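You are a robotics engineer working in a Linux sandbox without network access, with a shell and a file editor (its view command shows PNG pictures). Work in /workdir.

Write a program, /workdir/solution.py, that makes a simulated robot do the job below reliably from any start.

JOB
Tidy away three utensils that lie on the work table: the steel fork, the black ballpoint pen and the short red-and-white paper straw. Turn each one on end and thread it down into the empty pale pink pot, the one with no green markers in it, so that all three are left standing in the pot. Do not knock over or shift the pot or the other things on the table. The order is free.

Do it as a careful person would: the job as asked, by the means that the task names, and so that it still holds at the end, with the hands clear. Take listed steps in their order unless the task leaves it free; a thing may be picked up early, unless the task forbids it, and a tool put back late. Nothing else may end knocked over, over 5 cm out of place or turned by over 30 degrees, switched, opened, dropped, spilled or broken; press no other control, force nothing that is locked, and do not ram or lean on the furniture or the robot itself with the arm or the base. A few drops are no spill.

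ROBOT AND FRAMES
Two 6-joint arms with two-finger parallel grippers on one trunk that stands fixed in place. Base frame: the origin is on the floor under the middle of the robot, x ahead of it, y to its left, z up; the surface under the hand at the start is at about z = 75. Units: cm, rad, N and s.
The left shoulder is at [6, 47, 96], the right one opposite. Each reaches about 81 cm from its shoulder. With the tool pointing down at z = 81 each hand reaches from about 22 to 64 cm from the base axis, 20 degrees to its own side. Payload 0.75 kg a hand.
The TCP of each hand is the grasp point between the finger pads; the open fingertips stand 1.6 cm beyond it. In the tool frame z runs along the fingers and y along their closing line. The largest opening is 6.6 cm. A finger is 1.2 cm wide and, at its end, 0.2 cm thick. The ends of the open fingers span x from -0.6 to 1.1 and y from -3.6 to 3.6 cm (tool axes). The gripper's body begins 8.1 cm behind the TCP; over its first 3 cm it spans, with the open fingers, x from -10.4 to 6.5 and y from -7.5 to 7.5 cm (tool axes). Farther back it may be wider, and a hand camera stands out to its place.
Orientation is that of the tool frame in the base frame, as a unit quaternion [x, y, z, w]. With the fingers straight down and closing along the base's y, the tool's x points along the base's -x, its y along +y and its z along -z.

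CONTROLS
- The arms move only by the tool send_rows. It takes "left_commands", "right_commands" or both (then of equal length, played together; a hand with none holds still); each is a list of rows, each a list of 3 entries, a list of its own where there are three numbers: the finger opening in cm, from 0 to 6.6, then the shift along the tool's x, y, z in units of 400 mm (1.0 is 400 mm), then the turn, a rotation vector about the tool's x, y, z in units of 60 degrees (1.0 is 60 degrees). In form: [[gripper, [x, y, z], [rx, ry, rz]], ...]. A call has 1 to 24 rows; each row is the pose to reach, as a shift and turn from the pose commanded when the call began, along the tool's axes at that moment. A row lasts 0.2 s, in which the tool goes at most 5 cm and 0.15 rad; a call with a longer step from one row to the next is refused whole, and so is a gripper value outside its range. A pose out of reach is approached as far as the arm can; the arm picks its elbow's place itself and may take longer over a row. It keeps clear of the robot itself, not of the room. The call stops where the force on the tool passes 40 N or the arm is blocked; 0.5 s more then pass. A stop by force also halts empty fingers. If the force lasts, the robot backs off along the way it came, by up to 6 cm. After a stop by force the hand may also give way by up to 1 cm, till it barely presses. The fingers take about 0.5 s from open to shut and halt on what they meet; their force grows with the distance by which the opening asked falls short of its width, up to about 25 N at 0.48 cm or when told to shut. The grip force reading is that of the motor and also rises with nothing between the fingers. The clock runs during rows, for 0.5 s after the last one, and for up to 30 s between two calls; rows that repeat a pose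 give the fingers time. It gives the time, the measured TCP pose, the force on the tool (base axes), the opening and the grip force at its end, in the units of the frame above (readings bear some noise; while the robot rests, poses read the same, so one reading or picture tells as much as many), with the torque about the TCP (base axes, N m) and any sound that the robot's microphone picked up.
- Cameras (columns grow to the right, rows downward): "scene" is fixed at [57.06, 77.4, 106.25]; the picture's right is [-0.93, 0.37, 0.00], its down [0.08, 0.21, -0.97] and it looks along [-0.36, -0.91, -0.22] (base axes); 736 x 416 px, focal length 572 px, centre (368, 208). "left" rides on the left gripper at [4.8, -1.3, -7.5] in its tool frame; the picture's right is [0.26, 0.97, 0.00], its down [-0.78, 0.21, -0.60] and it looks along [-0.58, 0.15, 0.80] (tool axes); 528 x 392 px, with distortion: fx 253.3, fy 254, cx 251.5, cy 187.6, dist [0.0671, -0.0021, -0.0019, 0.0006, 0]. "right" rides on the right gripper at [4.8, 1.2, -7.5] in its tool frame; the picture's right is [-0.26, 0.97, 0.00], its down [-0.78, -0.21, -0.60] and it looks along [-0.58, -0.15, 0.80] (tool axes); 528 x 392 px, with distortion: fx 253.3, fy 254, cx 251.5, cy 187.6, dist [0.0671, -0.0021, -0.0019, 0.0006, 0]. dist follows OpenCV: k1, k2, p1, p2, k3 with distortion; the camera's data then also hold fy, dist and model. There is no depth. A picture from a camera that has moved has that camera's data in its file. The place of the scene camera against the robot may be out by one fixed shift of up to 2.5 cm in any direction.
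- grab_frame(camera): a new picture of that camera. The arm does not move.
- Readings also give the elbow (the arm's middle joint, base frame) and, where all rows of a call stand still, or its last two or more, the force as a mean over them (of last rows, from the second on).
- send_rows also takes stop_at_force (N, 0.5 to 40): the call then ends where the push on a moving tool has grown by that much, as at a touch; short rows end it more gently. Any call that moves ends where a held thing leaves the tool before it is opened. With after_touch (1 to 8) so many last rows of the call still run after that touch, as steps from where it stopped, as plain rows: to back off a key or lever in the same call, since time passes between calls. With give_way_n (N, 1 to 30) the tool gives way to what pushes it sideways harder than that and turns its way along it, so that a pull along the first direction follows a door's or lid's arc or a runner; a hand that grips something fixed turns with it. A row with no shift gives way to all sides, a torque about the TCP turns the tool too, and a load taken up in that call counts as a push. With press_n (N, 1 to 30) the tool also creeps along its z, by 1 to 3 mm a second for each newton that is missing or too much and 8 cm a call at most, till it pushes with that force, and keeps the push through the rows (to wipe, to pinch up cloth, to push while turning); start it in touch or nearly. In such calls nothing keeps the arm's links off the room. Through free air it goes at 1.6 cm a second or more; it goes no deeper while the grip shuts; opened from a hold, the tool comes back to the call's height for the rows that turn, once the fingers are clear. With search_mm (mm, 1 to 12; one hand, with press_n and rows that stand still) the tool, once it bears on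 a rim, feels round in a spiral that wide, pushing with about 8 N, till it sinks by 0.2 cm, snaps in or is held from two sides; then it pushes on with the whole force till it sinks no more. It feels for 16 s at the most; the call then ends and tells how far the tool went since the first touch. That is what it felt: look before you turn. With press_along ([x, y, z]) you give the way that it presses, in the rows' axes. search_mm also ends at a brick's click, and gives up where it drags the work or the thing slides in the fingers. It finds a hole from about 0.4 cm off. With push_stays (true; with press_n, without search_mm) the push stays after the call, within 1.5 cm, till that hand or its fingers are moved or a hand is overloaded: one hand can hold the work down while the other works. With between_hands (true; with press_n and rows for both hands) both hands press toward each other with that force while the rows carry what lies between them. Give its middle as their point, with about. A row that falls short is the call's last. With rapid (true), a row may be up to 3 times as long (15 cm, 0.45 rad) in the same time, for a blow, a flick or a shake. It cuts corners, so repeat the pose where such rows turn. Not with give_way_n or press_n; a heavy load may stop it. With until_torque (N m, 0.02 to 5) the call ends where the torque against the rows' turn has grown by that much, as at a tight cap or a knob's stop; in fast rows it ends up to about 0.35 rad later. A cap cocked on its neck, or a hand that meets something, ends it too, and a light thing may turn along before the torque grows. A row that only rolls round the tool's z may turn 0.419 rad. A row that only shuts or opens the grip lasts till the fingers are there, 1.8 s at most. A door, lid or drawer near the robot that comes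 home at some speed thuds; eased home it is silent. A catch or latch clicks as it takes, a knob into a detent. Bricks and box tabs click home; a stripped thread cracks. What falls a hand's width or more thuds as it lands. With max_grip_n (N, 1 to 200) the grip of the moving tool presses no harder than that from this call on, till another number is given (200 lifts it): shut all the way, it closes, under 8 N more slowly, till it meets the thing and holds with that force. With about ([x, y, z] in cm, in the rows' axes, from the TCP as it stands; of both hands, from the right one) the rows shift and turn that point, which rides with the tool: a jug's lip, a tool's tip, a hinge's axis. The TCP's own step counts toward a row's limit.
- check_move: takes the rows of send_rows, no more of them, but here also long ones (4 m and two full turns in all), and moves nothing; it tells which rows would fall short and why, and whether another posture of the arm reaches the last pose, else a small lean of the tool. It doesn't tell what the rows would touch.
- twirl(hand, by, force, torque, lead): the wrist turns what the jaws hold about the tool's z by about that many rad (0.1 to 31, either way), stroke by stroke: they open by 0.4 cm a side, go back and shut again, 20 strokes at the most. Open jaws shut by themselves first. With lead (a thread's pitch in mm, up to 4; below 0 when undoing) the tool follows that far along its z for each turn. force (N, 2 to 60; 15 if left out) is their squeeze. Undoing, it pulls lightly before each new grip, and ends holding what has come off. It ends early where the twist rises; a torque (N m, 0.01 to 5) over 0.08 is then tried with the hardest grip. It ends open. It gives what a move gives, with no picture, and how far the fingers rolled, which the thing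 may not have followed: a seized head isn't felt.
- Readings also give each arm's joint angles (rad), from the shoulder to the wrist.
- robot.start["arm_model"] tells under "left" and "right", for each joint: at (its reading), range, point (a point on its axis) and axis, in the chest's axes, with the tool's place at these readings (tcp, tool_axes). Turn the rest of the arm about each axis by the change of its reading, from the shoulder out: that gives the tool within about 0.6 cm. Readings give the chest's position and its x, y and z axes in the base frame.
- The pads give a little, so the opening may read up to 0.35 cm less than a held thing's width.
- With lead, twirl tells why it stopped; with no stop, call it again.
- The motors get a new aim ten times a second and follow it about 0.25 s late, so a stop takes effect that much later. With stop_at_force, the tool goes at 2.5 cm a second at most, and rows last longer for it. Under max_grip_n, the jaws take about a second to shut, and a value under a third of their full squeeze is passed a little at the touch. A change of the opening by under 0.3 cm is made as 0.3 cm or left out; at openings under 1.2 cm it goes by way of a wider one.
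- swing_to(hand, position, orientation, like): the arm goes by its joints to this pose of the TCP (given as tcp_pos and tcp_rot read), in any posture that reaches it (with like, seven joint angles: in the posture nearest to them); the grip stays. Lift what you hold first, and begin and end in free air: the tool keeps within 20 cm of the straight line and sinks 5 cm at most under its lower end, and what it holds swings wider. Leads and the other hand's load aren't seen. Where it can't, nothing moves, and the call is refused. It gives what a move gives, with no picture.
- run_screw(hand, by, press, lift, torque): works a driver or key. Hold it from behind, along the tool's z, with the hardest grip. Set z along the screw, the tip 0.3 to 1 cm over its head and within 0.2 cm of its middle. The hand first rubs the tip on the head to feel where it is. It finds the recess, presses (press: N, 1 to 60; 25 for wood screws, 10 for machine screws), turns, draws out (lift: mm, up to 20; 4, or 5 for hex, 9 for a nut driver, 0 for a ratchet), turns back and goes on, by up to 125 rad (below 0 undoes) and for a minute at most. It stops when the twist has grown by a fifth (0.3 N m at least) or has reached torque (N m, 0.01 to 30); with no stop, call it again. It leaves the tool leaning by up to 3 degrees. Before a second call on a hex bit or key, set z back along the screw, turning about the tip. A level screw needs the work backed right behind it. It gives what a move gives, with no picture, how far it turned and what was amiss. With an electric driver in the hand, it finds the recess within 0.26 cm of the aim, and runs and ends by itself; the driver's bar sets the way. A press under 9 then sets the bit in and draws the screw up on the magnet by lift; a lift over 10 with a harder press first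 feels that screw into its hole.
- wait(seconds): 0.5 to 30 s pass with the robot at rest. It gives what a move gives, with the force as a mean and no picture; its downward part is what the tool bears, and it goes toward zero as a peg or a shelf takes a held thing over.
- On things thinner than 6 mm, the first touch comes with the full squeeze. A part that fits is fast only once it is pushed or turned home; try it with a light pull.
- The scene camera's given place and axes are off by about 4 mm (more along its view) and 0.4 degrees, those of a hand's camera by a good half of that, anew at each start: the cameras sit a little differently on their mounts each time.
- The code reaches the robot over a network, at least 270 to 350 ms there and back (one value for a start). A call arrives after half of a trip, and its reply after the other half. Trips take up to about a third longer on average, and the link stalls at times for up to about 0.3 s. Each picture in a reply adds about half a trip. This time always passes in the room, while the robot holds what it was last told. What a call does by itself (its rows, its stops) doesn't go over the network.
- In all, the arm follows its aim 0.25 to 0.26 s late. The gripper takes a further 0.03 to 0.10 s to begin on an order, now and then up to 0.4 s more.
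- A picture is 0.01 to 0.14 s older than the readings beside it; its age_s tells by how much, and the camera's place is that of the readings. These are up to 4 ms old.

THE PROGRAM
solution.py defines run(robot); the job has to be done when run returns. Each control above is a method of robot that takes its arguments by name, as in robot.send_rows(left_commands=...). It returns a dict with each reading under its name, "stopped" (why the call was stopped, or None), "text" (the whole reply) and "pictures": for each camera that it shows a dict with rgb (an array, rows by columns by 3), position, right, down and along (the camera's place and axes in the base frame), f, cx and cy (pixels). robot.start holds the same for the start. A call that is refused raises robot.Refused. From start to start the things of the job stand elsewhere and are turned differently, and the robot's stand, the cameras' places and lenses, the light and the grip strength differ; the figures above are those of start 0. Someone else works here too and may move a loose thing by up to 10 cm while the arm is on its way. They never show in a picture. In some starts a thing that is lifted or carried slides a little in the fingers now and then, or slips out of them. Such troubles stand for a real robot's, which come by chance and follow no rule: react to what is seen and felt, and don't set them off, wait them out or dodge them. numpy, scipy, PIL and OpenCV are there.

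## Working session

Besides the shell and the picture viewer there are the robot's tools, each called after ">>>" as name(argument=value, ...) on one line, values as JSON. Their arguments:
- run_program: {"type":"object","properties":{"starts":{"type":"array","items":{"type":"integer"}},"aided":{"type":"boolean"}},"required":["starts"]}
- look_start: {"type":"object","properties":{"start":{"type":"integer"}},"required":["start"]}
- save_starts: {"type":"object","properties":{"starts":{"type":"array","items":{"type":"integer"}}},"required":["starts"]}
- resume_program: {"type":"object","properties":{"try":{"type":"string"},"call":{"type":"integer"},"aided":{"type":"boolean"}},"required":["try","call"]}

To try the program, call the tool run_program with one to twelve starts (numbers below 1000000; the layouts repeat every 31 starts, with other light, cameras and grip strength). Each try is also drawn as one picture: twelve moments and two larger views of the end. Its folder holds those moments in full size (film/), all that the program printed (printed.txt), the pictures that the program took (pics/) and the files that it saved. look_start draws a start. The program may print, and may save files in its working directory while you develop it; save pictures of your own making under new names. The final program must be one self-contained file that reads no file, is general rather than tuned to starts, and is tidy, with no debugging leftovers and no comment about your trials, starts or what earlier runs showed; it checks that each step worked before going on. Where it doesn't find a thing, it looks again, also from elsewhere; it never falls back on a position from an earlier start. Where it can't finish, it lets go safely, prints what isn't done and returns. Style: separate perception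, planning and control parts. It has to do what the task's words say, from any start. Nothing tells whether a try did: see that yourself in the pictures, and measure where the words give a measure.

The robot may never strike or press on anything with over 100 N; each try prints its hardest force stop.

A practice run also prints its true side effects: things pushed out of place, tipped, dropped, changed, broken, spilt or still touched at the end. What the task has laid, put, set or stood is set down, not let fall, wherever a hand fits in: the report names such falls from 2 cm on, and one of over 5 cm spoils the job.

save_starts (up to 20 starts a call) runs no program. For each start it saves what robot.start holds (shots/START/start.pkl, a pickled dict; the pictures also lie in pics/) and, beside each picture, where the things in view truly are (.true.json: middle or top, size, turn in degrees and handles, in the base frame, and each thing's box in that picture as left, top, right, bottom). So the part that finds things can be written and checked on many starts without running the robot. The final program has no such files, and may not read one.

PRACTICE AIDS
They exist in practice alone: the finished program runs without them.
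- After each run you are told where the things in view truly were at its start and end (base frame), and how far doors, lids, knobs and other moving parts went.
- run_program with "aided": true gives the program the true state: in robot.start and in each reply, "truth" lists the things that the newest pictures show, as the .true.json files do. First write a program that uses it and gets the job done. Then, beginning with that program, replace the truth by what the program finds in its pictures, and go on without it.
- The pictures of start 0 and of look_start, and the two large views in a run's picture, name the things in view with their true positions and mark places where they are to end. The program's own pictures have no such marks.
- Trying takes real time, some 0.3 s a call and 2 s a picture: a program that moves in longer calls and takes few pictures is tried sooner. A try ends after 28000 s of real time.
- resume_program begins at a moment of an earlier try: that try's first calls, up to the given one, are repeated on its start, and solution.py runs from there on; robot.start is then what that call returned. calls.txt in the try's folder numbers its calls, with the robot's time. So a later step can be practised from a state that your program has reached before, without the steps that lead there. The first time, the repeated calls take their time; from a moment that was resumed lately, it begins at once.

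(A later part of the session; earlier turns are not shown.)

```bash
cd /workdir && cat src/a_head.py src/e_control.py
```

```text
"""Stand the paper straw, the ballpoint pen and the fork in the empty pot.

Parts: geometry, perception (table map, finders), planning (clearance, grasps,
insertions, routes), control (hands) and the job that ties them together.
Lengths are in cm, angles in rad and places in the base frame unless said otherwise.
"""
import functools
import itertools
import math
from dataclasses import dataclass, field

import cv2
import numpy as np
from scipy.optimize import least_squares
from scipy.spatial.transform import Rotation

SIDES = ("left", "right")
TABLE_Z = 75.0
SURFACE_Z = TABLE_Z + 0.1       # between the bare table and the cards on it
CLUTTER_Z = TABLE_Z + 3.4       # top of the low things that lie about
TALL_Z = TABLE_Z + 12           # and of the cups and bottles within reach
UP = np.array([0.0, 0.0, 1.0])
rad = math.radians

POT_RADIUS = 3.75
POT_BORE = 3.25
POT_RIM_Z = TABLE_Z + 8.8
POT_FLOOR_Z = TABLE_Z + 0.7

PLINTH_FRONT_X = 18.2
PLINTH_BOTTOM_Z = 77.0
PLINTH_TOP_Z = 83.3
COLUMNS = ((0, 0, 4), (4, 47, 9), (4, -47, 9))    # x, y and radius of the pole and the arms' bases

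OPEN = 6.6
FINGERTIP = np.array([0.85, 0.0, 1.6])    # tool frame: the tip's corner on the camera's side


@dataclass(frozen=True)
class Kind:
    """A utensil's measures. Its foot is the end that goes into the pot."""
    name: str
    profile: tuple          # (distance from the foot, half width, height of its axis when lying)
    hold: float             # from the foot to the grip
    gaps: tuple             # finger gaps that mean it is held
    squeeze: float          # N
    opening: float          # finger gap for the approach
    stiffness: float        # reluctance to let the closing fingers turn it
    reversible: bool = True

    @property
    def length(self):
        return self.profile[-1][0]

    @property
    def radius(self):
        """Half the width of the part that enters the pot."""
        return max(half for at, half, _ in self.profile if at < POT_RIM_Z - POT_FLOOR_Z)

    def half_width(self, at):
        return np.interp(at, *np.array(self.profile).T[:2])

    def rise(self, at):
        return np.interp(at, *np.array(self.profile).T[::2])


STRAW = Kind("straw", ((0, 0.35, 0.35), (10.2, 0.35, 0.35)), 8.6, (0.3, 1.1), 8, 3.0, 1.0)
PEN = Kind("pen", ((0, 0.1, 0.42), (1.3, 0.4, 0.42), (12.5, 0.4, 0.42), (12.8, 0.46, 0.42), (15.5, 0.33, 0.42)),
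           9.2, (0.3, 1.3), 200, 3.0, 1.5)
FORK = Kind("fork", ((0, 0.3, 0.15), (0.7, 0.6, 0.2), (1.7, 0.77, 0.3), (5, 0.55, 0.55), (8, 0.38, 0.8),
                     (10, 0.33, 0.97), (11, 0.65, 1.05), (12, 1.15, 1.1), (13, 1.3, 1.2), (15, 1.3, 1.2),
                     (16.5, 1.17, 0.9), (18.2, 1.0, 0.25)),
            9.0, (0.12, 1.6), 200, 4.0, 5.0, reversible=False)
STRIPE_PITCH = 2.75         # of the straw's red helix


# ============================================================================
# Geometry
# ============================================================================

def unit(v):
    v = np.asarray(v, float)
    return v / np.linalg.norm(v)


def heading(angle):
    return np.array([math.cos(angle), math.sin(angle), 0.0])


def azimuth(v):
    return math.atan2(v[1], v[0])


def wrap(angle):
    return (angle + math.pi) % (2 * math.pi) - math.pi


def rot(vector):
    return cv2.Rodrigues(np.array(vector, float))[0]


def rotvec(matrix):
    return Rotation.from_matrix(matrix).as_rotvec()


def rot_x(a):
    c, s = math.cos(a), math.sin(a)
    return np.array([[1, 0, 0], [0, c, -s], [0, s, c]])


def rot_y(a):
    c, s = math.cos(a), math.sin(a)
    return np.array([[c, 0, s], [0, 1, 0], [-s, 0, c]])


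def rot_z(a):
    c, s = math.cos(a), math.sin(a)
    return np.array([[c, -s, 0], [s, c, 0], [0, 0, 1]])


def tool_axes(facing, lean, roll=0.0):
    """Fingers down, the camera looking toward `facing`; `lean` tips the fingers that way."""
    return rot_z(facing) @ rot_x(roll) @ rot_y(-lean) @ np.diag([-1.0, 1.0, -1.0])


def lowest_tip(axes):
    """The lower corner of the fingertips, in the tool frame, for a tool that is turned so."""
    return FINGERTIP * [axes[2, 0] < 0, 1, 1]


@dataclass
class Pose:
    p: np.ndarray
    R: np.ndarray

    def apply(self, points):
        return np.asarray(points, float) @ self.R.T + self.p

    def local(self, points):
        return (np.asarray(points, float) - self.p) @ self.R

    def then(self, other):
        return Pose(self.apply(other.p), self.R @ other.R)

    def inverse(self):
        return Pose(-self.p @ self.R, self.R.T)

    def shifted(self, by):
        return Pose(self.p + by, self.R)

    def toward(self, other, share):
        turn = rotvec(self.R.T @ other.R)
        return Pose(self.p + share * (other.p - self.p), self.R @ rot(share * turn))

    def apart(self, other):
        """Distance and angle to another pose."""
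        cosine = (np.sum(self.R * other.R) - 1) / 2
        return np.linalg.norm(other.p - self.p), math.acos(min(1.0, max(-1.0, cosine)))


@dataclass
class Rod:
    """A utensil's place, in the base frame or, when held, in the tool frame."""
    kind: Kind
    foot: np.ndarray
    head: np.ndarray

    @classmethod
    def lying(cls, kind, middle, angle):
        """On the table, its head toward that azimuth."""
        middle = np.array([middle[0], middle[1], SURFACE_Z + kind.rise(0)])
        return cls(kind, middle - heading(angle) * kind.length / 2, middle + heading(angle) * kind.length / 2)

    @property
    def middle(self):
        return (self.foot + self.head) / 2

    @property
    def footward(self):
        return unit(self.foot - self.head)

    def points(self, count=12):
        return np.linspace(self.foot, self.head, count)

    def reversed(self):
        return Rod(self.kind, self.head, self.foot)

    def shifted(self, by):
        return Rod(self.kind, self.foot + by, self.head + by)

    def carried_by(self, pose):
        return Rod(self.kind, pose.apply(self.foot), pose.apply(self.head))

    def distance(self, points):
        """From points to its axis."""
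        span = self.head - self.foot
        share = np.clip((points - self.foot) @ span / (span @ span), 0, 1)
        return np.linalg.norm(points - self.foot - share[..., None] * span, axis=-1)


class Kinematics:
    """Closed-form model of one arm, elbow up. Joint vectors have six entries."""

    LINK_TO_TOOL = np.array([[0.0, 0, 1], [0, 1, 0], [-1, 0, 0]])
    JOINTS = [0, 1, 3, 4, 5, 6]

    def __init__(self, start, side):
        model = start["arm_model"][side]
        points = np.array(model["point"])
        at = np.array(model["at"])[self.JOINTS]
        self.low, self.high = np.array(model["range"])[self.JOINTS].T
        self.sense = model["axis"][0][2]
        self.shoulder = points[1] + start["chest position"]
        upper, fore = points[3] - points[1], points[5] - points[3]
        self.upper, self.fore = np.linalg.norm(upper), np.linalg.norm(fore)
        self.hand = np.linalg.norm(model["tcp"] - points[5])
        out = heading(self.sense * at[0])
        self.upper_zero = math.atan2(upper @ out, upper[2]) - at[1]
        self.fore_zero = math.atan2(-fore[2], fore @ out) - at[1] - at[2]

    def links(self, q):
        """Elbow, wrist and tool pose."""
        waist = rot_z(self.sense * q[0])
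        rise, dip = q[1] + self.upper_zero, q[1] + q[2] + self.fore_zero
        elbow = self.shoulder + waist @ [math.sin(rise), 0, math.cos(rise)] * self.upper
        wrist = elbow + waist @ [math.cos(dip), 0, -math.sin(dip)] * self.fore
        axes = (waist @ rot_y(dip) @ rot_x(self.sense * q[3]) @ rot_y(q[4])
                @ rot_x(self.sense * q[5]) @ self.LINK_TO_TOOL)
        return elbow, wrist, Pose(wrist + self.hand * axes[:, 2], axes)

    def pose(self, q):
        return self.links(q)[2]

    def stretch(self, pose):
        """How far the wrist is short of the arm's full reach."""
        wrist = pose.p - self.hand * pose.R[:, 2] - self.shoulder
        return self.upper + self.fore - np.linalg.norm(wrist)

    def joints(self, pose):
        """Joint angles for a pose, limits aside; beyond reach, those of the stretched arm."""
        wrist = pose.p - self.hand * pose.R[:, 2] - self.shoulder
        waist, out = azimuth(wrist), math.hypot(wrist[0], wrist[1])
        span = np.linalg.norm(wrist)
        cosine = (self.upper ** 2 + span ** 2 - self.fore ** 2) / (2 * self.upper * span)
        rise = math.atan2(out, wrist[2]) - math.acos(min(1.0, cosine))
        dip = math.atan2(self.upper * math.cos(rise) - wrist[2], out - self.upper * math.sin(rise))
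        rest = (rot_z(waist) @ rot_y(dip)).T @ pose.R @ self.LINK_TO_TOOL.T
        shoulder = rise - self.upper_zero
        return np.array([self.sense * waist, shoulder, dip - self.fore_zero - shoulder,
                         self.sense * math.atan2(rest[1, 0], -rest[2, 0]),
                         math.acos(min(1.0, max(-1.0, rest[0, 0]))),
                         self.sense * math.atan2(rest[0, 1], rest[0, 2])])

    def slack(self, q):
        """Least distance of the joints from their limits and from a straight wrist or elbow."""
        return min((q - self.low).min(), (self.high - q).min(), q[4] - 0.15, q[2] - 0.42)



# ============================================================================
# Control
# ============================================================================

class Setback(Exception):
    """A step did not work out; the job may try again."""


class Hand:
    """Moves one arm to true poses, allowing for its reading errors and joint friction."""

    def __init__(self, robot, side, table):
        self.robot, self.side, self.table = robot, side, table
        self.arm = table.arms[side]
        self.opening = OPEN
        self.cargo = None           # the utensil it holds, in the tool frame
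        self.offset = np.zeros(3)   # true place as last seen, less that reckoned from the joints
        self._read(robot.start)
        self.aim = self.read_pose   # commanded pose, in the readings' terms

    def _read(self, reply):
        side = self.side
        self.q = np.array(reply[side + "_joint angles"])[Kinematics.JOINTS]
        self.gap = reply[side + "_finger_gap"]
        self.read_pose = Pose(np.array(reply[side + "_tcp_pos"]),
                              Rotation.from_quat(reply[side + "_tcp_rot"]).as_matrix())

    @property
    def pose(self):
        return self.table.true_pose(self.side, self.q).shifted(self.offset)

    def joints_for(self, pose):
        return self.table.readings(self.side, pose.shifted(-self.offset))

    def picture(self, search=None):
        """A new view; with a search radius it is also tied into the table map."""
        view = self.table.view(self.robot.grab_frame(camera=self.side)["pictures"][self.side], self.side, self.gap)
        if search:
            self.table.add(view, search)
        self.offset = view.tool.p - self.table.true_pose(self.side, self.q).p
        return view

    def synchronise(self):
        """Make the commanded pose known by swinging to the pose that is read. Needs free air."""
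        self.aim = self.read_pose
        try:
            self._read(self.robot.swing_to(hand=self.side, position=self.aim.p.tolist(),
                                           orientation=Rotation.from_matrix(self.aim.R).as_quat().tolist(),
                                           like=np.insert(self.q, 2, 0.0).tolist()))
        except self.robot.Refused:
            pass

    def _send(self, poses, **options):
        """Play commanded poses as rows."""
        for first in range(0, len(poses), 24):
            batch = poses[first:first + 24]
            rows = [[self.opening, (self.aim.local(pose.p) / 40).tolist(),
                     (rotvec(self.aim.R.T @ pose.R) / rad(60)).tolist()] for pose in batch]
            reply = self.robot.send_rows(**{self.side + "_commands": rows}, **options)
            self._read(reply)
            self.aim = self.read_pose if reply["stopped"] else batch[-1]
            if reply["stopped"]:
                raise Setback(f"the {self.side} arm was stopped: {reply['stopped']}")

    def _lags(self, q):
        """How far the command is ahead of a joint that moves down, and up, its range."""
        elbow, wrist, tool = self.arm.links(q)
        out = heading(self.arm.sense * q[0])
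        upper, hand = (elbow - self.arm.shoulder) @ out, (tool.p - wrist) @ out
        return (1e-3 * np.array([-2.3, -25 - 0.9 * upper - 0.3 * hand, -17, -2.1, -4.5, -3]),
                1e-3 * np.array([2.9, 4.5 - 0.3 * (upper + hand), 0.5 - 0.25 * hand, 4.3, 3.8, 3.9]))

    def _rows(self, path, step):
        """Commanded poses along a dense joint path, each joint led by its friction."""
        lead = self.arm.joints(self.aim) - self.q
        poses, last = [], self.aim
        for k, (before, q) in enumerate(zip(path, path[1:]), 1):
            lead = np.clip(lead + 10 * (q - before), *self._lags(q))
            pose = self.arm.pose(np.clip(q + lead, self.arm.low, self.arm.high))
            distance, angle = last.apart(pose)
            share = max(distance / step, angle / (0.035 * step))
            if share >= 0.8 or k == len(path) - 1:
                count = max(1, math.ceil(max(distance / 4.8, angle / 0.145, share / 1.3)))
                poses += [last.toward(pose, (n + 1) / count) for n in range(count)]
                last = pose
        return poses

    def follow(self, stops, step=3.5, rest=1):
        """Go through joint readings, straight in joint space between them."""
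        path = [self.q]
        for stop in stops:
            count = max(1, math.ceil(np.abs(stop - path[-1]).max() / 0.005))
            path += list(np.linspace(path[-1], stop, count + 1)[1:])
        poses = self._rows(path, step)
        self._send(poses + poses[-1:] * rest)

    def line(self, *goals, step=1.5):
        """Go straight from one true pose to the next."""
        stops, begin = [], self.pose
        for goal in goals:
            distance, angle = begin.apart(goal)
            count = max(1, math.ceil(max(distance / 1.0, angle / 0.05)))
            stops += [self.joints_for(begin.toward(goal, (k + 1) / count)) for k in range(count)]
            begin = goal
        self.follow(stops, step)

    def trim(self, goal, point=FINGERTIP, tolerance=0.2, tries=2):
        """Work off what is left of a tool point's way to where a true pose puts it."""
        for _ in range(tries):
            if np.linalg.norm(self.pose.apply(point) - goal.apply(point)) < tolerance:
                break
            miss = self.joints_for(goal) - self.q
            command = self.arm.joints(self.aim)
            low, high = self._lags(self.q)
            slack = np.where(miss > 0, np.maximum(high - command + self.q, 0), np.minimum(low - command + self.q, 0))
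            self.nudge(self.arm.pose(command + miss + 0.85 * slack * (np.abs(miss) > 0.0025)))

    def nudge(self, aim, step=0.8):
        """Move the commanded pose itself."""
        distance, angle = self.aim.apart(aim)
        count = max(1, math.ceil(max(distance / step, angle / 0.1)))
        self._send([self.aim.toward(aim, (k + 1) / count) for k in range(count)] + [aim])

    def touch_down(self, goal, step=0.15):
        """Feel for the surface under the fingertips in small steps, then ease them off it."""
        tip = lowest_tip(goal.R)
        self.line(goal.shifted(0.55 * UP), step=0.6)
        while self.pose.apply(tip)[2] > goal.apply(tip)[2] - 0.6:
            before = self.read_pose.apply(tip)[2]
            self.nudge(self.aim.shifted(-step * UP))
            if before - self.read_pose.apply(tip)[2] < 0.35 * step:
                break
        if self.pose.apply(tip)[2] > goal.apply(tip)[2] + 0.7:
            raise Setback("the fingers came down on something")
        self._ease(tip)

    def _ease(self, tip, rise=0.1):
        """Leave the big joints to their friction and raise the tip a hair with the wrist."""
        low, high = self._lags(self.q)
        heights = [self.arm.pose(self.q + change).apply(tip)[2] for change in 1e-3 * np.eye(7, 6, -1)]
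        slopes = (np.array(heights[1:]) - heights[0]) / 1e-3 * [0, 0, 0, 1, 1, 0]
        turn = rise * slopes / max(slopes @ slopes, 25.0)
        lead = np.where(np.abs(turn) > 0.001, np.where(turn > 0, high, low), (low + high) / 2)
        self.nudge(self.arm.pose(self.q + turn + lead), step=3.0)

    def holds(self):
        """Whether the finger gap is that of its utensil."""
        return self.cargo is not None and self.cargo.kind.gaps[0] < self.gap < self.cargo.kind.gaps[1]

    def grip(self, opening, rows=3, **options):
        self.opening = float(opening)
        self._send([self.aim] * rows, **options)
```

```bash
cd /workdir && cat src/f_job.py exp/dev.py
```

```text
# ============================================================================
# The job
# ============================================================================

class Job:
    ORDER = (STRAW, PEN, FORK)      # the shortest first, while the fingers still have room at the rim
    TRIES = 5
    PARK = (28, 50, 106, 0, 0)      # x, y, z, facing and lean in degrees, for the left hand
    SURVEY = ((32, 42, 104, 0, -15), (32, 22, 104, 0, -20), (32, 3, 103, 0, -10), (44, 8, 101, -20, 5),
              (46, 22, 100, -90, -10), (42, 30, 102, -170, -30), (44, 24, 100, 80, -15))
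    SURVEY_SHIFTS = ((0, 0), (5, 7), (-3, -5))

    def __init__(self, robot):
        arms = {side: Kinematics(robot.start, side) for side in SIDES}
        self.table = TableMap(robot.start, arms)
        self.hands = {side: Hand(robot, side, self.table) for side in SIDES}
        self.scene = Scene()
        self.planner = Planner(self.table, self.scene)
        self.out = set(SIDES)       # hands that are not parked
        self.leads = {}             # by kind: places that are worth a close look
        self.doubted = {}           # by kind: a place that looked empty from between the fingers
        self.sweeps = 0

    # ---- getting about ----

    @staticmethod
    def station(side, x, y, z, facing, lean):
        mirror = 1 if side == "left" else -1
        return Pose(np.array([x, mirror * y, z], float), tool_axes(mirror * rad(facing), rad(lean)))

    def park(self, side):
        if side in self.out:
            hand = self.hands[side]
            hand.follow(self.planner.route(side, hand.pose, self.station(side, *self.PARK)))
            self.out.discard(side)

    def go(self, side, goal, floor=None):
        """Take one hand to a pose, with the other one parked."""
        for other in self.out - {side}:
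            self.park(other)
        self.out.add(side)
        hand = self.hands[side]
        hand.follow(self.planner.route(side, hand.pose, goal, hand.cargo, floor), step=2.5 if hand.cargo else 3.5)

    # ---- looking ----

    def look_from(self, side, pose, search=0.9):
        self.hands[side].opening = OPEN
        self.go(side, pose)
        return self.hands[side].picture(search)

    def looks(self, point, side=None, facing=None, **options):
        """Close views of a point, each from somewhere else; that hand and that direction first."""
        side = side or SIDES[int(point[1] < 0)]
        sides = sorted(SIDES, key=lambda other: other != side)
        for side, swing in itertools.product(sides, (0, 70)):
            angle = self.planner.outward(side, point) if facing is None else facing
            pose = self.planner.look(side, point, angle + rad(swing), **options)
            if pose is not None:
                yield self.look_from(side, pose)

    def survey(self):
        """Look the whole table over, each time from other places, and note what may be where."""
        dx, dy = self.SURVEY_SHIFTS[self.sweeps % len(self.SURVEY_SHIFTS)]
        views = [self.look_from(side, self.station(side, x + dx, y + dy, *rest), 0.9 if self.sweeps else 5.0)
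                 for side in SIDES for x, y, *rest in self.SURVEY]
        if not self.sweeps:
            self.table.rebuild()
        self.sweeps += 1
        leads = {kind: [rod for _, rod in find_lying(kind, views)[:4]]
                 for kind in self.ORDER if kind not in self.scene.standing}
        self.scene.lying = {kind: rods[0] for kind, rods in leads.items() if rods}
        if not any(self.sight_pot(view, centre) for _, centre in find_pot(views)
                   for view in itertools.islice(self.looks_into(centre), 2)):
            raise Setback("the empty pot was not found")
        self.scene.set_clutter(*find_clutter(views))
        self.leads = leads

    def looks_into(self, centre, side=None, facing=None):
        return self.looks(centre, side, facing, tilts=(0, 15, 30, 45))

    def sight_pot(self, view, near):
        """Bring the pot's place up to date if the view shows it."""
        sightings = find_pot([view], near)
        if not sightings or sightings[0][0] < SURE:
            return False
        self.scene.move_pot(sightings[0][1])
        return True

    def inspect_pot(self, kinds, side=None, facing=None):
        """Look into the pot until these utensils have been seen standing in it; tells if they were."""
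        unseen = set(kinds)
        for view in itertools.islice(self.looks_into(self.scene.pot, side, facing), 3):
            if self.sight_pot(view, self.scene.pot):
                for kind in unseen | set(self.scene.standing):
                    fit, rod = find_standing(kind, self.scene.pot, [view])
                    if fit > SURE:
                        self.scene.standing[kind] = rod
                        unseen.discard(kind)
            if not unseen:
                break
        for kind in unseen:
            self.scene.standing.pop(kind, None)
        return not unseen

    def confirm(self, rod):
        """A plan to fetch the utensil that close looks show at or near a place; or None."""
        kind = rod.kind
        for _ in range(3):
            plan = self.planner.fetch(rod)
            side, facing = (plan[0].side, azimuth(-plan[0].pose.R[:, 0])) if plan else (None, None)
            spot = rod.middle - 0.15 * kind.length * heading(facing) if plan else rod.middle
            view = next(self.looks(spot, side, facing), None)
            sightings = find_lying(kind, [view], rod.middle) if view else []
            if not sightings:
                return None
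            (fit, seen), expected = sightings[0], rod
            if fit > SURE and np.linalg.norm(seen.middle - expected.middle) < 2.5:
                self.scene.lying[kind] = seen
                return self.planner.fetch(seen)
            rod = seen
        return None

    def locate(self, kind):
        """A plan to fetch the utensil from where it lies now; None if it turns out to stand in the pot."""
        if not self.leads.get(kind):
            self.survey()
        while self.leads[kind]:
            plan = self.confirm(self.leads[kind].pop(0))
            if plan:
                self.leads[kind] = [self.scene.lying[kind]]
                return plan
        self.scene.lying.pop(kind, None)
        if not self.inspect_pot([kind]):
            raise Setback("it was not found where a hand can take it")
        return None

    # ---- handling ----

    def take(self, grasp):
        hand, kind = self.hands[grasp.side], grasp.cargo.kind
        above = grasp.pose.shifted(2.2 * UP)
        hand.opening = kind.opening
        self.go(grasp.side, grasp.pose.shifted(4 * UP), floor=TABLE_Z + 6)
        hand.line(above, step=1.0)
        hand.trim(above)
        rod, doubted = self.scene.lying[kind], self.doubted.pop(kind, None)
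        looked_twice = doubted is not None and np.linalg.norm(doubted.middle - rod.middle) < 1
        if not looked_twice and presence(rod, hand.picture()) < SURE:
            self.doubted[kind] = rod
            raise Setback("it seems to have been moved")
        hand.touch_down(grasp.pose)
        hand.grip(0, rows=6, max_grip_n=kind.squeeze)
        along = grasp.cargo.footward
        miss = grasp.pose.apply(FINGERTIP) - hand.pose.apply(FINGERTIP)
        hand.cargo = grasp.cargo.shifted(along * (miss @ grasp.pose.R @ along))
        self.scene.lying.pop(kind)
        self.check_grip(hand)
        hand.line(*self.planner.lift(hand.pose, hand.cargo), step=1.0)
        self.check_grip(hand)

    @staticmethod
    def check_grip(hand):
        if not hand.holds():
            raise Setback("it is not between the fingers")

    def lay(self, hand, pose):
        """Set the utensil down flat on the table."""
        kind = hand.cargo.kind
        self.go(hand.side, pose.shifted(3 * UP), floor=TABLE_Z + 6)
        hand.trim(pose.shifted(3 * UP))
        self.check_grip(hand)
        hand.touch_down(pose)
        hand.grip(kind.opening, rows=4)
        rod, hand.cargo = hand.cargo.carried_by(hand.pose), None
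        self.scene.lying[kind] = Rod.lying(kind, rod.middle, azimuth(-rod.footward))
        self.leads[kind] = [self.scene.lying[kind]]
        hand.line(hand.pose.shifted(4 * UP), step=1.0)

    def aim(self, hand):
        """Carry the utensil upright to the pot, see where the pot is now, and plan the way in."""
        side, expected = hand.side, self.scene.pot
        move = self.planner.insertion(side, hand.cargo)
        for shift in ((0, 0, 0), (0, 7, 0), (0, -7, 0), (7, 0, 0), (-7, 0, 0)) if move else ():
            standoff = self.planner.standoff(side, move.pose, hand.cargo, expected + shift)
            if self.planner.slack(side, standoff) < 0:
                continue
            self.go(side, standoff)
            self.check_grip(hand)
            if self.sight_pot(hand.picture(), expected):
                if np.linalg.norm(self.scene.pot - expected) > 2:
                    return self.aim(hand)
                return self.planner.insertion(side, hand.cargo)
        return None

    def thread(self, hand):
        """Thread the utensil down into the pot, let go, and see that it stands."""
        cargo = hand.cargo
        move = self.aim(hand)
        if move is None:
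            raise Setback("no way into the pot was found")
        mouth = self.planner.hover(move.pose, cargo, POT_RIM_Z + 1.0)
        hand.line(self.planner.hover(move.pose, cargo).shifted(1.0 * UP), mouth)
        hand.trim(mouth, cargo.foot, 0.3)
        self.check_grip(hand)
        hand.line(move.pose, step=1.0)
        hand.grip(self.planner.RELEASE, rows=5)
        hand.cargo = None
        self.scene.standing[cargo.kind] = cargo.carried_by(hand.pose)
        self.leads[cargo.kind] = []
        hand.line(hand.pose.shifted(-6 * move.pose.R[:, 2] + 2 * UP))
        if not self.inspect_pot([cargo.kind], hand.side, azimuth(-move.pose.R[:, 0])):
            raise Setback("it is not seen standing in the pot")

    def recover(self, hand, grasp):
        """After a setback: back away upward, and lay down what is still held where it came from."""
        if hand.cargo and not hand.holds():
            rod, hand.cargo = hand.cargo.carried_by(hand.pose), None
            self.leads[rod.kind] = [Rod.lying(rod.kind, rod.middle, azimuth(-rod.footward))]
            hand.grip(self.planner.RELEASE)
        hand.line(self.planner.clear_above(hand.side, hand.pose, hand.cargo))
        hand.synchronise()
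        if hand.cargo:
            self.lay(hand, grasp.pose)

    def stow(self, kind):
        """One attempt at a utensil, or at laying it where it is easier to take."""
        plan = self.locate(kind)
        if plan:
            grasp, set_down = plan
            hand = self.hands[grasp.side]
            try:
                self.take(grasp)
                if set_down:
                    self.lay(hand, set_down)
                else:
                    self.thread(hand)
            except Setback:
                self.recover(hand, grasp)
                raise

    def run(self):
        for hand in sorted(self.hands.values(), key=lambda hand: -abs(hand.pose.p[1])):
            hand.synchronise()
            self.park(hand.side)
        for _ in range(2):
            for kind, _ in itertools.product(self.ORDER, range(self.TRIES)):
                try:
                    if kind not in self.scene.standing:
                        self.stow(kind)
                except Setback as setback:
                    print(f"{kind.name}: {setback}")
            if len(self.scene.standing) == len(self.ORDER) and self.inspect_pot(self.ORDER):
                break
        for side in SIDES:
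            self.park(side)
        missing = [kind.name for kind in self.ORDER if kind not in self.scene.standing]
        print(f"Not seen standing in the pot: {', '.join(missing)}." if missing else "All three stand in the pot.")


def run(robot):
    Job(robot).run()


# ---- development harness ----
import pickle, time
np.set_printoptions(suppress=True, linewidth=200, precision=2)
LOG=[]; NOTES=open('notes.txt','w'); SPY=[None]
TRUE_NAMES={'straw':'paper straw','pen':'ballpoint pen','fork':'fork'}
def note(*a):
    print('%3d'%SPY[0].n,*a,file=NOTES,flush=True)
class Spy:
    def __init__(s,robot): s.robot=robot; s.start=robot.start; s.Refused=robot.Refused; s.truth={}; s.when={}; s.n=0; SPY[0]=s; s.see(robot.start); s.last=None
    def see(s,r):
        for t in r.get('truth') or []:
            if t['name'] in ('fork','ballpoint pen','paper straw','pen pot','instruction card','record card','used glove','jigger','scent strip'):
                old=s.truth.get(t['name'])
                s.truth[t['name']]=t; s.when[t['name']]=s.n
                if old and t['name'] in ('pen pot','instruction card','record card','used glove','jigger') and np.linalg.norm(np.subtract(old['centre'],t['centre']))>0.15: note('MOVED',t['name'],old['centre'],t['centre'])
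    def __getattr__(s,name):
        def call(**kw):
            r=getattr(s.robot,name)(**kw); s.n+=1; s.see(r); s.last=r
            if name=='grab_frame':
                pic=dict(r['pictures'][kw['camera']])
                LOG.append(dict(n=s.n,cam=kw['camera'],pic=pic,truth=dict(s.truth),when=dict(s.when),gap=getattr(s,'gaps',{}).get(kw['camera'],6.6)))
            elif 'left_finger_gap' in r: s.gaps={k:r[k+'_finger_gap'] for k in SIDES}
            if r.get('stopped'): note(name,'STOPPED',r['stopped'])
            if r.get('sound') or 'sound' in r.get('text','').lower(): note(name,'SOUND',[l for l in r['text'].split('\n') if 'sound' in l.lower()])
            return r
        return call
def brief(t): return t and (t['centre'],t.get('yaw'),t.get('tilt'),t.get('foot_top_z'))
def held(hand,tag):
    s=SPY[0]; cargo=hand.cargo; name=TRUE_NAMES[cargo.kind.name]; t=s.truth.get(name)
    if LOG: LOG[-1].update(tag=tag,kind=cargo.kind.name,cargo=(cargo.foot,cargo.head))
    if t is None or s.when[name]<s.n: note('  ',tag,'gap',hand.gap); return
    rod=cargo.carried_by(hand.pose)
    note('  ',tag,'gap',hand.gap,'true-pred(tool)',hand.pose.R.T@(np.array(t['centre'])-rod.middle),'tilt',t.get('tilt'),'pred %.0f'%math.degrees(math.asin(-rod.footward[2])),'foot z',t['foot_top_z'][0],'pred %.1f'%rod.foot[2])
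def wrap_method(cls,name):
    def deco(f):
        old=getattr(cls,name)
        setattr(cls,name,lambda self,*a,**k: f(old,self,*a,**k))
    return deco
@wrap_method(Hand,'picture')
def _(old,self,search=None):
    v=old(self,search); LOG[-1].update(search=search,tool=(v.tool.p,v.tool.R),camera=(v.camera.p,v.camera.R),view=v)
    if self.cargo: held(self,'carry')
    return v
STEPS=[]
@wrap_method(Hand,'nudge')
def _(old,self,aim,**k):
    tip=lowest_tip(self.read_pose.R); a=self.read_pose.apply(tip); old(self,aim,**k); STEPS.append(self.read_pose.apply(tip)-a)
@wrap_method(Hand,'touch_down')
def _(old,self,goal):
    STEPS.clear(); old(self,goal); tip=lowest_tip(goal.R)
    note('  touch',np.array(STEPS)[:-1,2],'ease',STEPS[-1],'miss',self.pose.apply(tip)-goal.apply(tip))
@wrap_method(Hand,'grip')
def _(old,self,opening,**k):
    if self.cargo and opening>0 and SPY[0].truth: self.picture()
    old(self,opening,**k)
    if opening==0: note('  closed',self.gap)
@wrap_method(Job,'take')
def _(old,self,grasp):
    note('grasp',grasp.cargo.kind.name,grasp.side,'lean %.0f cost %.1f'%(math.degrees(math.asin(-grasp.pose.R[2,0])),grasp.cost)); old(self,grasp)
    if SPY[0].truth: self.hands[grasp.side].picture()
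@wrap_method(Job,'lay')
def _(old,self,hand,pose): note('lay',pose.p); old(self,hand,pose)
@wrap_method(Job,'aim')
def _(old,self,hand):
    move=old(self,hand)
    if move: note('  insert turn %.0f lean %.0f cost %.1f' % (math.degrees(azimuth(move.pose.R[:, 2])), math.degrees(math.acos(-move.pose.R[2, 2])), move.cost))
    return move
_fl,_fs,_fp,_pr=find_lying,find_standing,find_pot,presence
def find_lying(kind,views,near=None):
    f=_fl(kind,views,near); t=SPY[0].truth.get(TRUE_NAMES[kind.name]); LOG[-1].update(tag='look',kind=kind.name)
    note('  lying',kind.name,np.array([x for x,_ in f[:3]]),f[0][1].middle[:2] if f else None,t and t['centre']); return f
def find_standing(kind,pot,views):
    f=_fs(kind,pot,views); LOG[-1].update(tag='inspect'); note('  standing',kind.name,'%.2f'%f[0],f[1].middle,brief(SPY[0].truth.get(TRUE_NAMES[kind.name]))); return f
def find_pot(views,near=None):
    f=_fp(views,near); t=SPY[0].truth.get('pen pot'); note('  pot',np.array([x for x,_ in f]),f[0][1][:2] if f else None,t and t['centre']); return f
def presence(rod,view):
    f=_pr(rod,view); LOG[-1].update(tag='above',kind=rod.kind.name); note('  presence %.2f'%f); return f
def run(robot):
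    robot=Spy(robot)
    try: Job(robot).run()
    finally:
        for e in LOG:
            v=e.pop('view',None)
            if v is not None: e.update(tool=(v.tool.p,v.tool.R),camera=(v.camera.p,v.camera.R))
        start={k:v for k,v in robot.start.items()}
        pickle.dump(LOG,open('log.pkl','wb')); pickle.dump(start,open('start.pkl','wb'))
```

```bash
cd /workdir && cat src/d_plan.py
```

```text
# ============================================================================
# Planning
# ============================================================================

def box_points(xs, ys, zs, spacing=1.5):
    return np.array(list(itertools.product(
        *(np.linspace(low, high, math.ceil((high - low) / spacing) + 1) for low, high in (xs, ys, zs)))))


BODY = np.vstack([box_points((-3.0, 3.0), (-7.5, 7.5), (-10.5, -7.5)),        # rail
                  box_points((3.5, 6.5), (-2.8, 2.8), (-10.5, -7.2)),         # camera
                  box_points((-10.4, -4.4), (-2.8, 2.8), (-14.0, -8.1), 3),   # block opposite
                  box_points((-3.5, 3.5), (-3.5, 3.5), (-23.0, -13.0), 3.5)])  # wrist
SKEWS = np.radians([0, -10, 10, -20, 20, -30, 30, -40, 40])


@functools.lru_cache(maxsize=None)
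def finger_points(gap):
    """Points on both fingers and between them, in the tool frame."""
    hulls = finger_hulls(gap)
    edges = np.vstack([np.linspace(hulls[0][:4], hulls[0][4:], 7).reshape(-1, 3), hulls[2], hulls[4]])
    return np.vstack([edges * [1, share, 1] for share in (1, 0.4, -0.4, -1)])


def shortfall(value, wanted):
    return max(0.0, 1 - value / wanted) ** 2


@dataclass
class Scene:
    """What is known of the table."""
    pot: np.ndarray = None                          # middle of the rim
    lying: dict = field(default_factory=dict)       # rods by kind
    standing: dict = field(default_factory=dict)
    clutter: np.ndarray = None                      # over TableMap.AREA: where there is no bare table
    elbow_room: np.ndarray = None                   # and the distance to what may be tall

    def set_clutter(self, covered, tall):
        """Take in the clutter masks, without the pot and its shadow."""
        if self.pot is not None:
            x, y = TableMap.AREA.mesh()
            tall = tall & (np.hypot(x - self.pot[0], y - self.pot[1]) > 13)
        self.clutter = covered
        self.elbow_room = cv2.distanceTransform(np.uint8(~tall), cv2.DIST_L2, 5) * TableMap.AREA.cell

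    def clearance(self, points, ignore=None):
        """Least distance from points to the robot's stand, the pot and the utensils."""
        nearest = np.hypot(np.maximum(points[:, 0] - PLINTH_FRONT_X, 0),
                           np.maximum(points[:, 2] - PLINTH_TOP_Z, 0))
        for x, y, radius in COLUMNS:
            nearest = np.minimum(nearest, np.hypot(points[:, 0] - x, points[:, 1] - y) - radius)
        if self.pot is not None:
            radius = np.hypot(*(points - self.pot)[:, :2].T)
            across = np.maximum(np.maximum(radius - POT_RADIUS, POT_BORE - radius), 0)
            nearest = np.minimum(nearest, np.hypot(across, np.maximum(points[:, 2] - POT_RIM_Z, 0)))
        for rod in [*self.lying.values(), *self.standing.values()]:
            if rod.kind != ignore:
                nearest = np.minimum(nearest, rod.distance(points) - rod.kind.radius)
        return nearest.min()

    def hand_clearance(self, pose, gap, ignore=None):
        body = pose.apply(BODY)
        if np.any(self.covered(body) & (body[:, 2] < CLUTTER_Z + 0.6)):
            return 0.0
        return min(self.clearance(np.vstack([body, pose.apply(finger_points(gap))]), ignore),
                   body[:, 2].min() - TABLE_Z)

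    def covered(self, points):
        if self.clutter is None:
            return np.zeros(len(points), bool)
        return TableMap.AREA.lookup(self.clutter, points)

    def crowding(self, pose):
        """The cost of having the hand's body low over other things, or close to tall ones."""
        body = pose.apply(BODY)
        overhang = np.mean(self.covered(body) * np.clip((TABLE_Z + 18 - body[:, 2]) / 12, 0, 1))
        room = np.hypot(TableMap.AREA.lookup(self.elbow_room, body), np.maximum(body[:, 2] - TALL_Z, 0))
        return 6 * overhang + 20 * shortfall(room.min(), 5.0)

    def move_pot(self, centre):
        """Put the pot, with what stands in it, where it is seen."""
        self.standing = {kind: rod.shifted(centre - self.pot) for kind, rod in self.standing.items()}
        self.pot = centre

    def summit(self):
        """Height of the pot with what stands in it."""
        return max([POT_RIM_Z] + [rod.head[2] for rod in self.standing.values()])


@dataclass
class Move:
    """A pose for one hand, the utensil's place in that hand, and how awkward it is."""
    side: str
    pose: Pose
    cargo: Rod
    cost: float


class Planner:
    EMPTY_FLOOR = TABLE_Z + 18      # lowest point of an empty hand on its way
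    LADEN_FLOOR = TABLE_Z + 11      # and of a hand with its utensil
    FOOT_GAP = 0.5                  # between foot and pot floor when the fingers open
    RELEASE = 2.6                   # finger gap for letting go
    SHIFT_COST = 7.0                # of laying a utensil somewhere else first

    def __init__(self, table, scene):
        self.table, self.scene = table, scene

    def slack(self, side, *poses):
        arm = self.table.arms[side]
        return min(arm.slack(self.table.readings(side, pose)) for pose in poses)

    def outward(self, side, point):
        return azimuth(point - self.table.arms[side].shoulder)

    def within_reach(self, side, pose):
        """The pose, drawn toward the shoulder if it lies too far out."""
        arm = self.table.arms[side]
        for _ in range(30):
            if arm.stretch(pose) > 1.5:
                break
            pose = pose.shifted(-heading(self.outward(side, pose.p - arm.hand * pose.R[:, 2])))
        return pose

    # ---- grasps ----

    def grasp(self, side, rod, lean, skew=0.0, hold=None, backward=False):
        """Fingertips on the surface astride a lying rod, leaning toward its foot.

        With a skew the fingers stand askew to the rod and turn it as they close.
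        """
        kind = rod.kind
        hold = hold or kind.hold
        along = azimuth(rod.footward)
        spot = rod.foot - hold * heading(along) - kind.rise(0) * UP
        axes = tool_axes(along + skew + math.pi * backward, lean)
        pose = Pose(spot - axes @ lowest_tip(axes), axes)
        foot = spot + hold * heading(along + skew) + kind.rise(0) * UP
        cargo = Rod(kind, foot, foot + kind.length * unit(spot + kind.rise(hold) * UP - foot))
        cost = self._stance_cost(side, pose, kind) + kind.stiffness * (skew / rad(15)) ** 2
        return Move(side, pose, cargo.carried_by(pose.inverse()), cost)

    def lift(self, pose, cargo):
        """Poses that raise a grasped rod, drawing it out from under the plinth first."""
        rod = cargo.carried_by(pose)
        under = PLINTH_FRONT_X + 1.5 - min(rod.foot[0], rod.head[0])
        if under <= 0:
            return [pose.shifted(3 * UP)]
        out = under * heading(0)
        return [pose.shifted(0.4 * UP), pose.shifted(out + 0.4 * UP), pose.shifted(out + 3 * UP)]

    def _stance_cost(self, side, pose, kind):
        slack = self.slack(side, pose, pose.shifted(4 * UP))
        clearance = self.scene.hand_clearance(pose, kind.opening, ignore=kind) if slack > 0.01 else 0
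        if clearance < 0.6:
            return math.inf
        return 14 * shortfall(clearance, 3.5) + 4 * shortfall(slack, 0.3) + self.scene.crowding(pose)

    def pick(self, rod, sides=SIDES):
        """The grasp that is best together with the insertion it leads to; its cost is that of both."""
        rods = [rod, rod.reversed()] if rod.kind.reversible else [rod]
        options = []
        for side, way, lean, skew in itertools.product(sides, rods, range(40, 4, -5), SKEWS):
            grasp = self.grasp(side, way, rad(lean), skew)
            grasp.cost += ((lean - 35) / 20) ** 2
            options.append((grasp, lean))
        best, onward = None, {}
        for grasp, lean in sorted(options, key=lambda option: option[0].cost):
            if grasp.cost >= (best.cost if best else math.inf):
                break
            if (grasp.side, lean) not in onward:
                onward[grasp.side, lean] = self.insertion(grasp.side, grasp.cargo)
            if onward[grasp.side, lean]:
                grasp.cost += onward[grasp.side, lean].cost
                best = grasp if not best or grasp.cost < best.cost else best
        return best

    def fetch(self, rod):
        """The grasp to make, with a set-down pose if the rod has to be laid elsewhere first; or None."""
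        grasp = self.pick(rod)
        if grasp is None or grasp.cost > self.SHIFT_COST + 4:
            shift = self.shift(rod)
            if shift and (grasp is None or shift[0].cost < grasp.cost):
                return shift
        return grasp and (grasp, None)

    def shift(self, rod):
        """A grasp and a set-down that bring the rod to a better place, or None."""
        kind = rod.kind
        holds = (0.5, 0.3, 0.7) if kind.reversible else (kind.hold / kind.length, 0.42, 0.3)
        grasps = []
        for side, lean, skew, hold, backward in itertools.product(
                SIDES, (-30, -20, -10, 0, 5, 10, 20, 30, 40), SKEWS, holds, (False, True)):
            grasps.append(self.grasp(side, rod, rad(lean), skew, hold * kind.length, backward))
            grasps[-1].cost += ((lean - 10) / 40) ** 2 + 4 * abs(hold - holds[0])
        grasps.sort(key=lambda grasp: grasp.cost)
        usual = {side: self.insertion(side, self.grasp(side, rod, rad(35)).cargo) for side in SIDES}
        usual = {side: move.cost for side, move in usual.items() if move}
        best = None
        for side in SIDES:
            grasp = next(grasp for grasp in grasps if grasp.side == side)
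            if not usual or grasp.cost == math.inf:
                continue
            for cost, place in self._free_places(rod):
                cost += grasp.cost + self.SHIFT_COST
                if best and cost + min(usual.values()) >= best[0].cost:
                    break
                turn = rot_z(azimuth(place.footward) - azimuth(grasp.cargo.carried_by(grasp.pose).footward))
                axes = turn @ grasp.pose.R
                pose = Pose(place.foot - axes @ grasp.cargo.foot, axes)
                cost += self._stance_cost(side, pose, kind)
                if cost < math.inf:
                    cost += min(self.grasp(other, place, rad(35)).cost + usual[other] for other in usual)
                if cost < (best[0].cost if best else math.inf):
                    best = Move(side, grasp.pose, grasp.cargo, cost), pose
        return best

    def _free_places(self, rod):
        """Places on the bare table for a rod, as (cost, rod), the nearest first."""
        kind, places = rod.kind, []
        for dx, dy, turn in itertools.product(range(-24, 25, 4), range(-24, 25, 4), range(-180, 180, 30)):
            place = Rod.lying(kind, rod.middle + (dx, dy, 0), azimuth(-rod.footward) + rad(turn))
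            places.append((math.hypot(dx, dy) / 12 + abs(turn) / 120, place))
        for cost, place in sorted(places, key=lambda entry: entry[0]):
            points = place.points()
            if not self.scene.covered(points).any() and self.scene.clearance(points, ignore=kind) > 4:
                yield cost, place

    # ---- insertions ----

    def insertion(self, side, cargo):
        """The best pose with the utensil threaded into the pot, or None.

        The fingers lean toward the pot from its side; the utensil's head leans away from them.
        """
        scene, kind = self.scene, cargo.kind
        down = cargo.footward
        crook = math.atan2(-down[0], down[2])
        depth = POT_RIM_Z - POT_FLOOR_Z
        best = None
        for turn, tilt in itertools.product(np.radians(sorted(range(-180, 180, 15), key=abs)),
                                            np.radians([16, 10, 22, 28])):
            lean = crook - tilt
            if not 0 <= lean <= rad(60):
                continue
            axes = tool_axes(turn + math.pi, -lean)
            slant = axes @ down
            centred = scene.pot + slant * (depth - self.FOOT_GAP) / -slant[2] * [0.5, 0.5, 1]
            middle = Pose(centred - axes @ cargo.foot, axes)
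            base_cost = (((tilt - rad(16)) / rad(10)) ** 2 + (max(0, lean - rad(42)) / rad(10)) ** 2
                         + (turn / rad(70)) ** 2)
            if best and base_cost >= best.cost:
                continue
            outside = self.hover(middle, cargo), self.standoff(side, middle, cargo)
            slack = self.slack(side, middle, *outside)
            if slack < 0.03 or min(scene.hand_clearance(pose, 1.0, kind) for pose in outside) < 2:
                continue
            base_cost += 4 * shortfall(slack, 0.3)
            for ahead, aside in itertools.product((0, -0.6, 0.6), (0, -0.7, 0.7, -1.4, 1.4)):
                pose = middle.shifted(ahead * heading(turn) + aside * heading(turn + math.pi / 2))
                rod = cargo.carried_by(pose)
                inside = np.linspace(rod.foot, rod.foot - slant * depth / -slant[2], 10)
                to_wall = POT_BORE - kind.radius - np.hypot(*(inside - scene.pot)[:, :2].T).max()
                to_others = min([other.distance(rod.points(20)[2:]).min() - other.kind.radius - kind.radius
                                 for other in scene.standing.values()], default=9.0)
                cost = base_cost + 8 * shortfall(to_wall, 1.8) + 3 * shortfall(to_others, 1.0)
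                if to_wall < 0.3 or (best and cost >= best.cost):
                    continue
                clearance = scene.hand_clearance(pose, self.RELEASE, ignore=kind)
                cost += 10 * shortfall(clearance, 1.6) + scene.crowding(pose)
                if clearance > 0.1 and (not best or cost < best.cost):
                    best = Move(side, pose, cargo, cost)
        return best

    def hover(self, pose, cargo, height=None):
        """The pose drawn back along the utensil until its foot is at that height, or over everything."""
        rod = cargo.carried_by(pose)
        height = height or self.scene.summit() + 1.8
        return pose.shifted(rod.footward * (height - rod.foot[2]) / rod.footward[2])

    def standoff(self, side, pose, cargo, target=None):
        """Near the pot, from where the camera sees its place, or another target, beside the utensil."""
        target = self.scene.pot if target is None else target
        axes = tool_axes(azimuth(pose.R[:, 2]) + math.pi, -rad(25))
        eye = self.table.mount(side).p
        sight = axes @ (np.array([1.6, math.copysign(3.5, eye[1]), 1.6]) - eye)
        height = self.scene.summit() + 2.5 + (axes @ (eye - cargo.foot))[2]
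        return Pose(target + sight * (height - POT_RIM_Z) / sight[2] - axes @ eye, axes)

    # ---- looks and routes ----

    def look(self, side, point, facing, tilts=(15, 30, 45, 55), distances=(22, 26, 31)):
        """A pose from which the camera sees the point between the open fingertips, or None."""
        mount = self.table.mount(side)
        sight = unit(FINGERTIP - mount.p)
        dip = math.atan2(-sight[0], sight[2])
        for swing, tilt, distance in itertools.product((0, -20, 20, -45, 45, -90, 90, 180), tilts, distances):
            axes = tool_axes(facing + rad(swing), rad(tilt) - dip)
            pose = Pose(point - axes @ (mount.p + distance * sight), axes)
            if (self.slack(side, pose) > 0.08 and self.lowest(pose) > TABLE_Z + 6
                    and self.scene.hand_clearance(pose, OPEN) > 3):
                return pose
        return None

    @staticmethod
    def outline(pose, cargo=None):
        parts = [BODY, finger_points(1.0), cargo.points()] if cargo else [BODY, finger_points(OPEN)]
        return pose.apply(np.vstack(parts))

    def lowest(self, pose, cargo=None):
        return self.outline(pose, cargo)[:, 2].min()

    def clear_above(self, side, pose, cargo=None):
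        """The pose raised until hand and utensil are over the pot and all in it."""
        return self.within_reach(side, pose.shifted(max(0, self.scene.summit() + 2 - self.lowest(pose, cargo)) * UP))

    def route(self, side, begin, goal, cargo=None, floor=None):
        """Joint stops that lead up from one pose, across, and down to another."""
        floor = floor or (self.LADEN_FLOOR if cargo else self.EMPTY_FLOOR)
        for extra in range(0, 19, 3):
            tops = [self.within_reach(side, pose.shifted(max(0, floor + extra - self.lowest(pose, cargo)) * UP))
                    for pose in (begin, goal)]
            ends = [self.table.readings(side, pose) for pose in tops]
            outlines = [self.outline(self.table.true_pose(side, q), cargo) for q in np.linspace(*ends, 25)]
            if all(points[:, 2].min() > floor - 1.5 and self.scene.clearance(points) > 1.8 for points in outlines):
                break
        rise = [begin.toward(tops[0], share) for share in (0.25, 0.5, 0.75, 1)]
        fall = [tops[1].toward(goal, share) for share in (0, 0.25, 0.5, 0.75, 1)]
        return [self.table.readings(side, pose) for pose in rise + fall]
```

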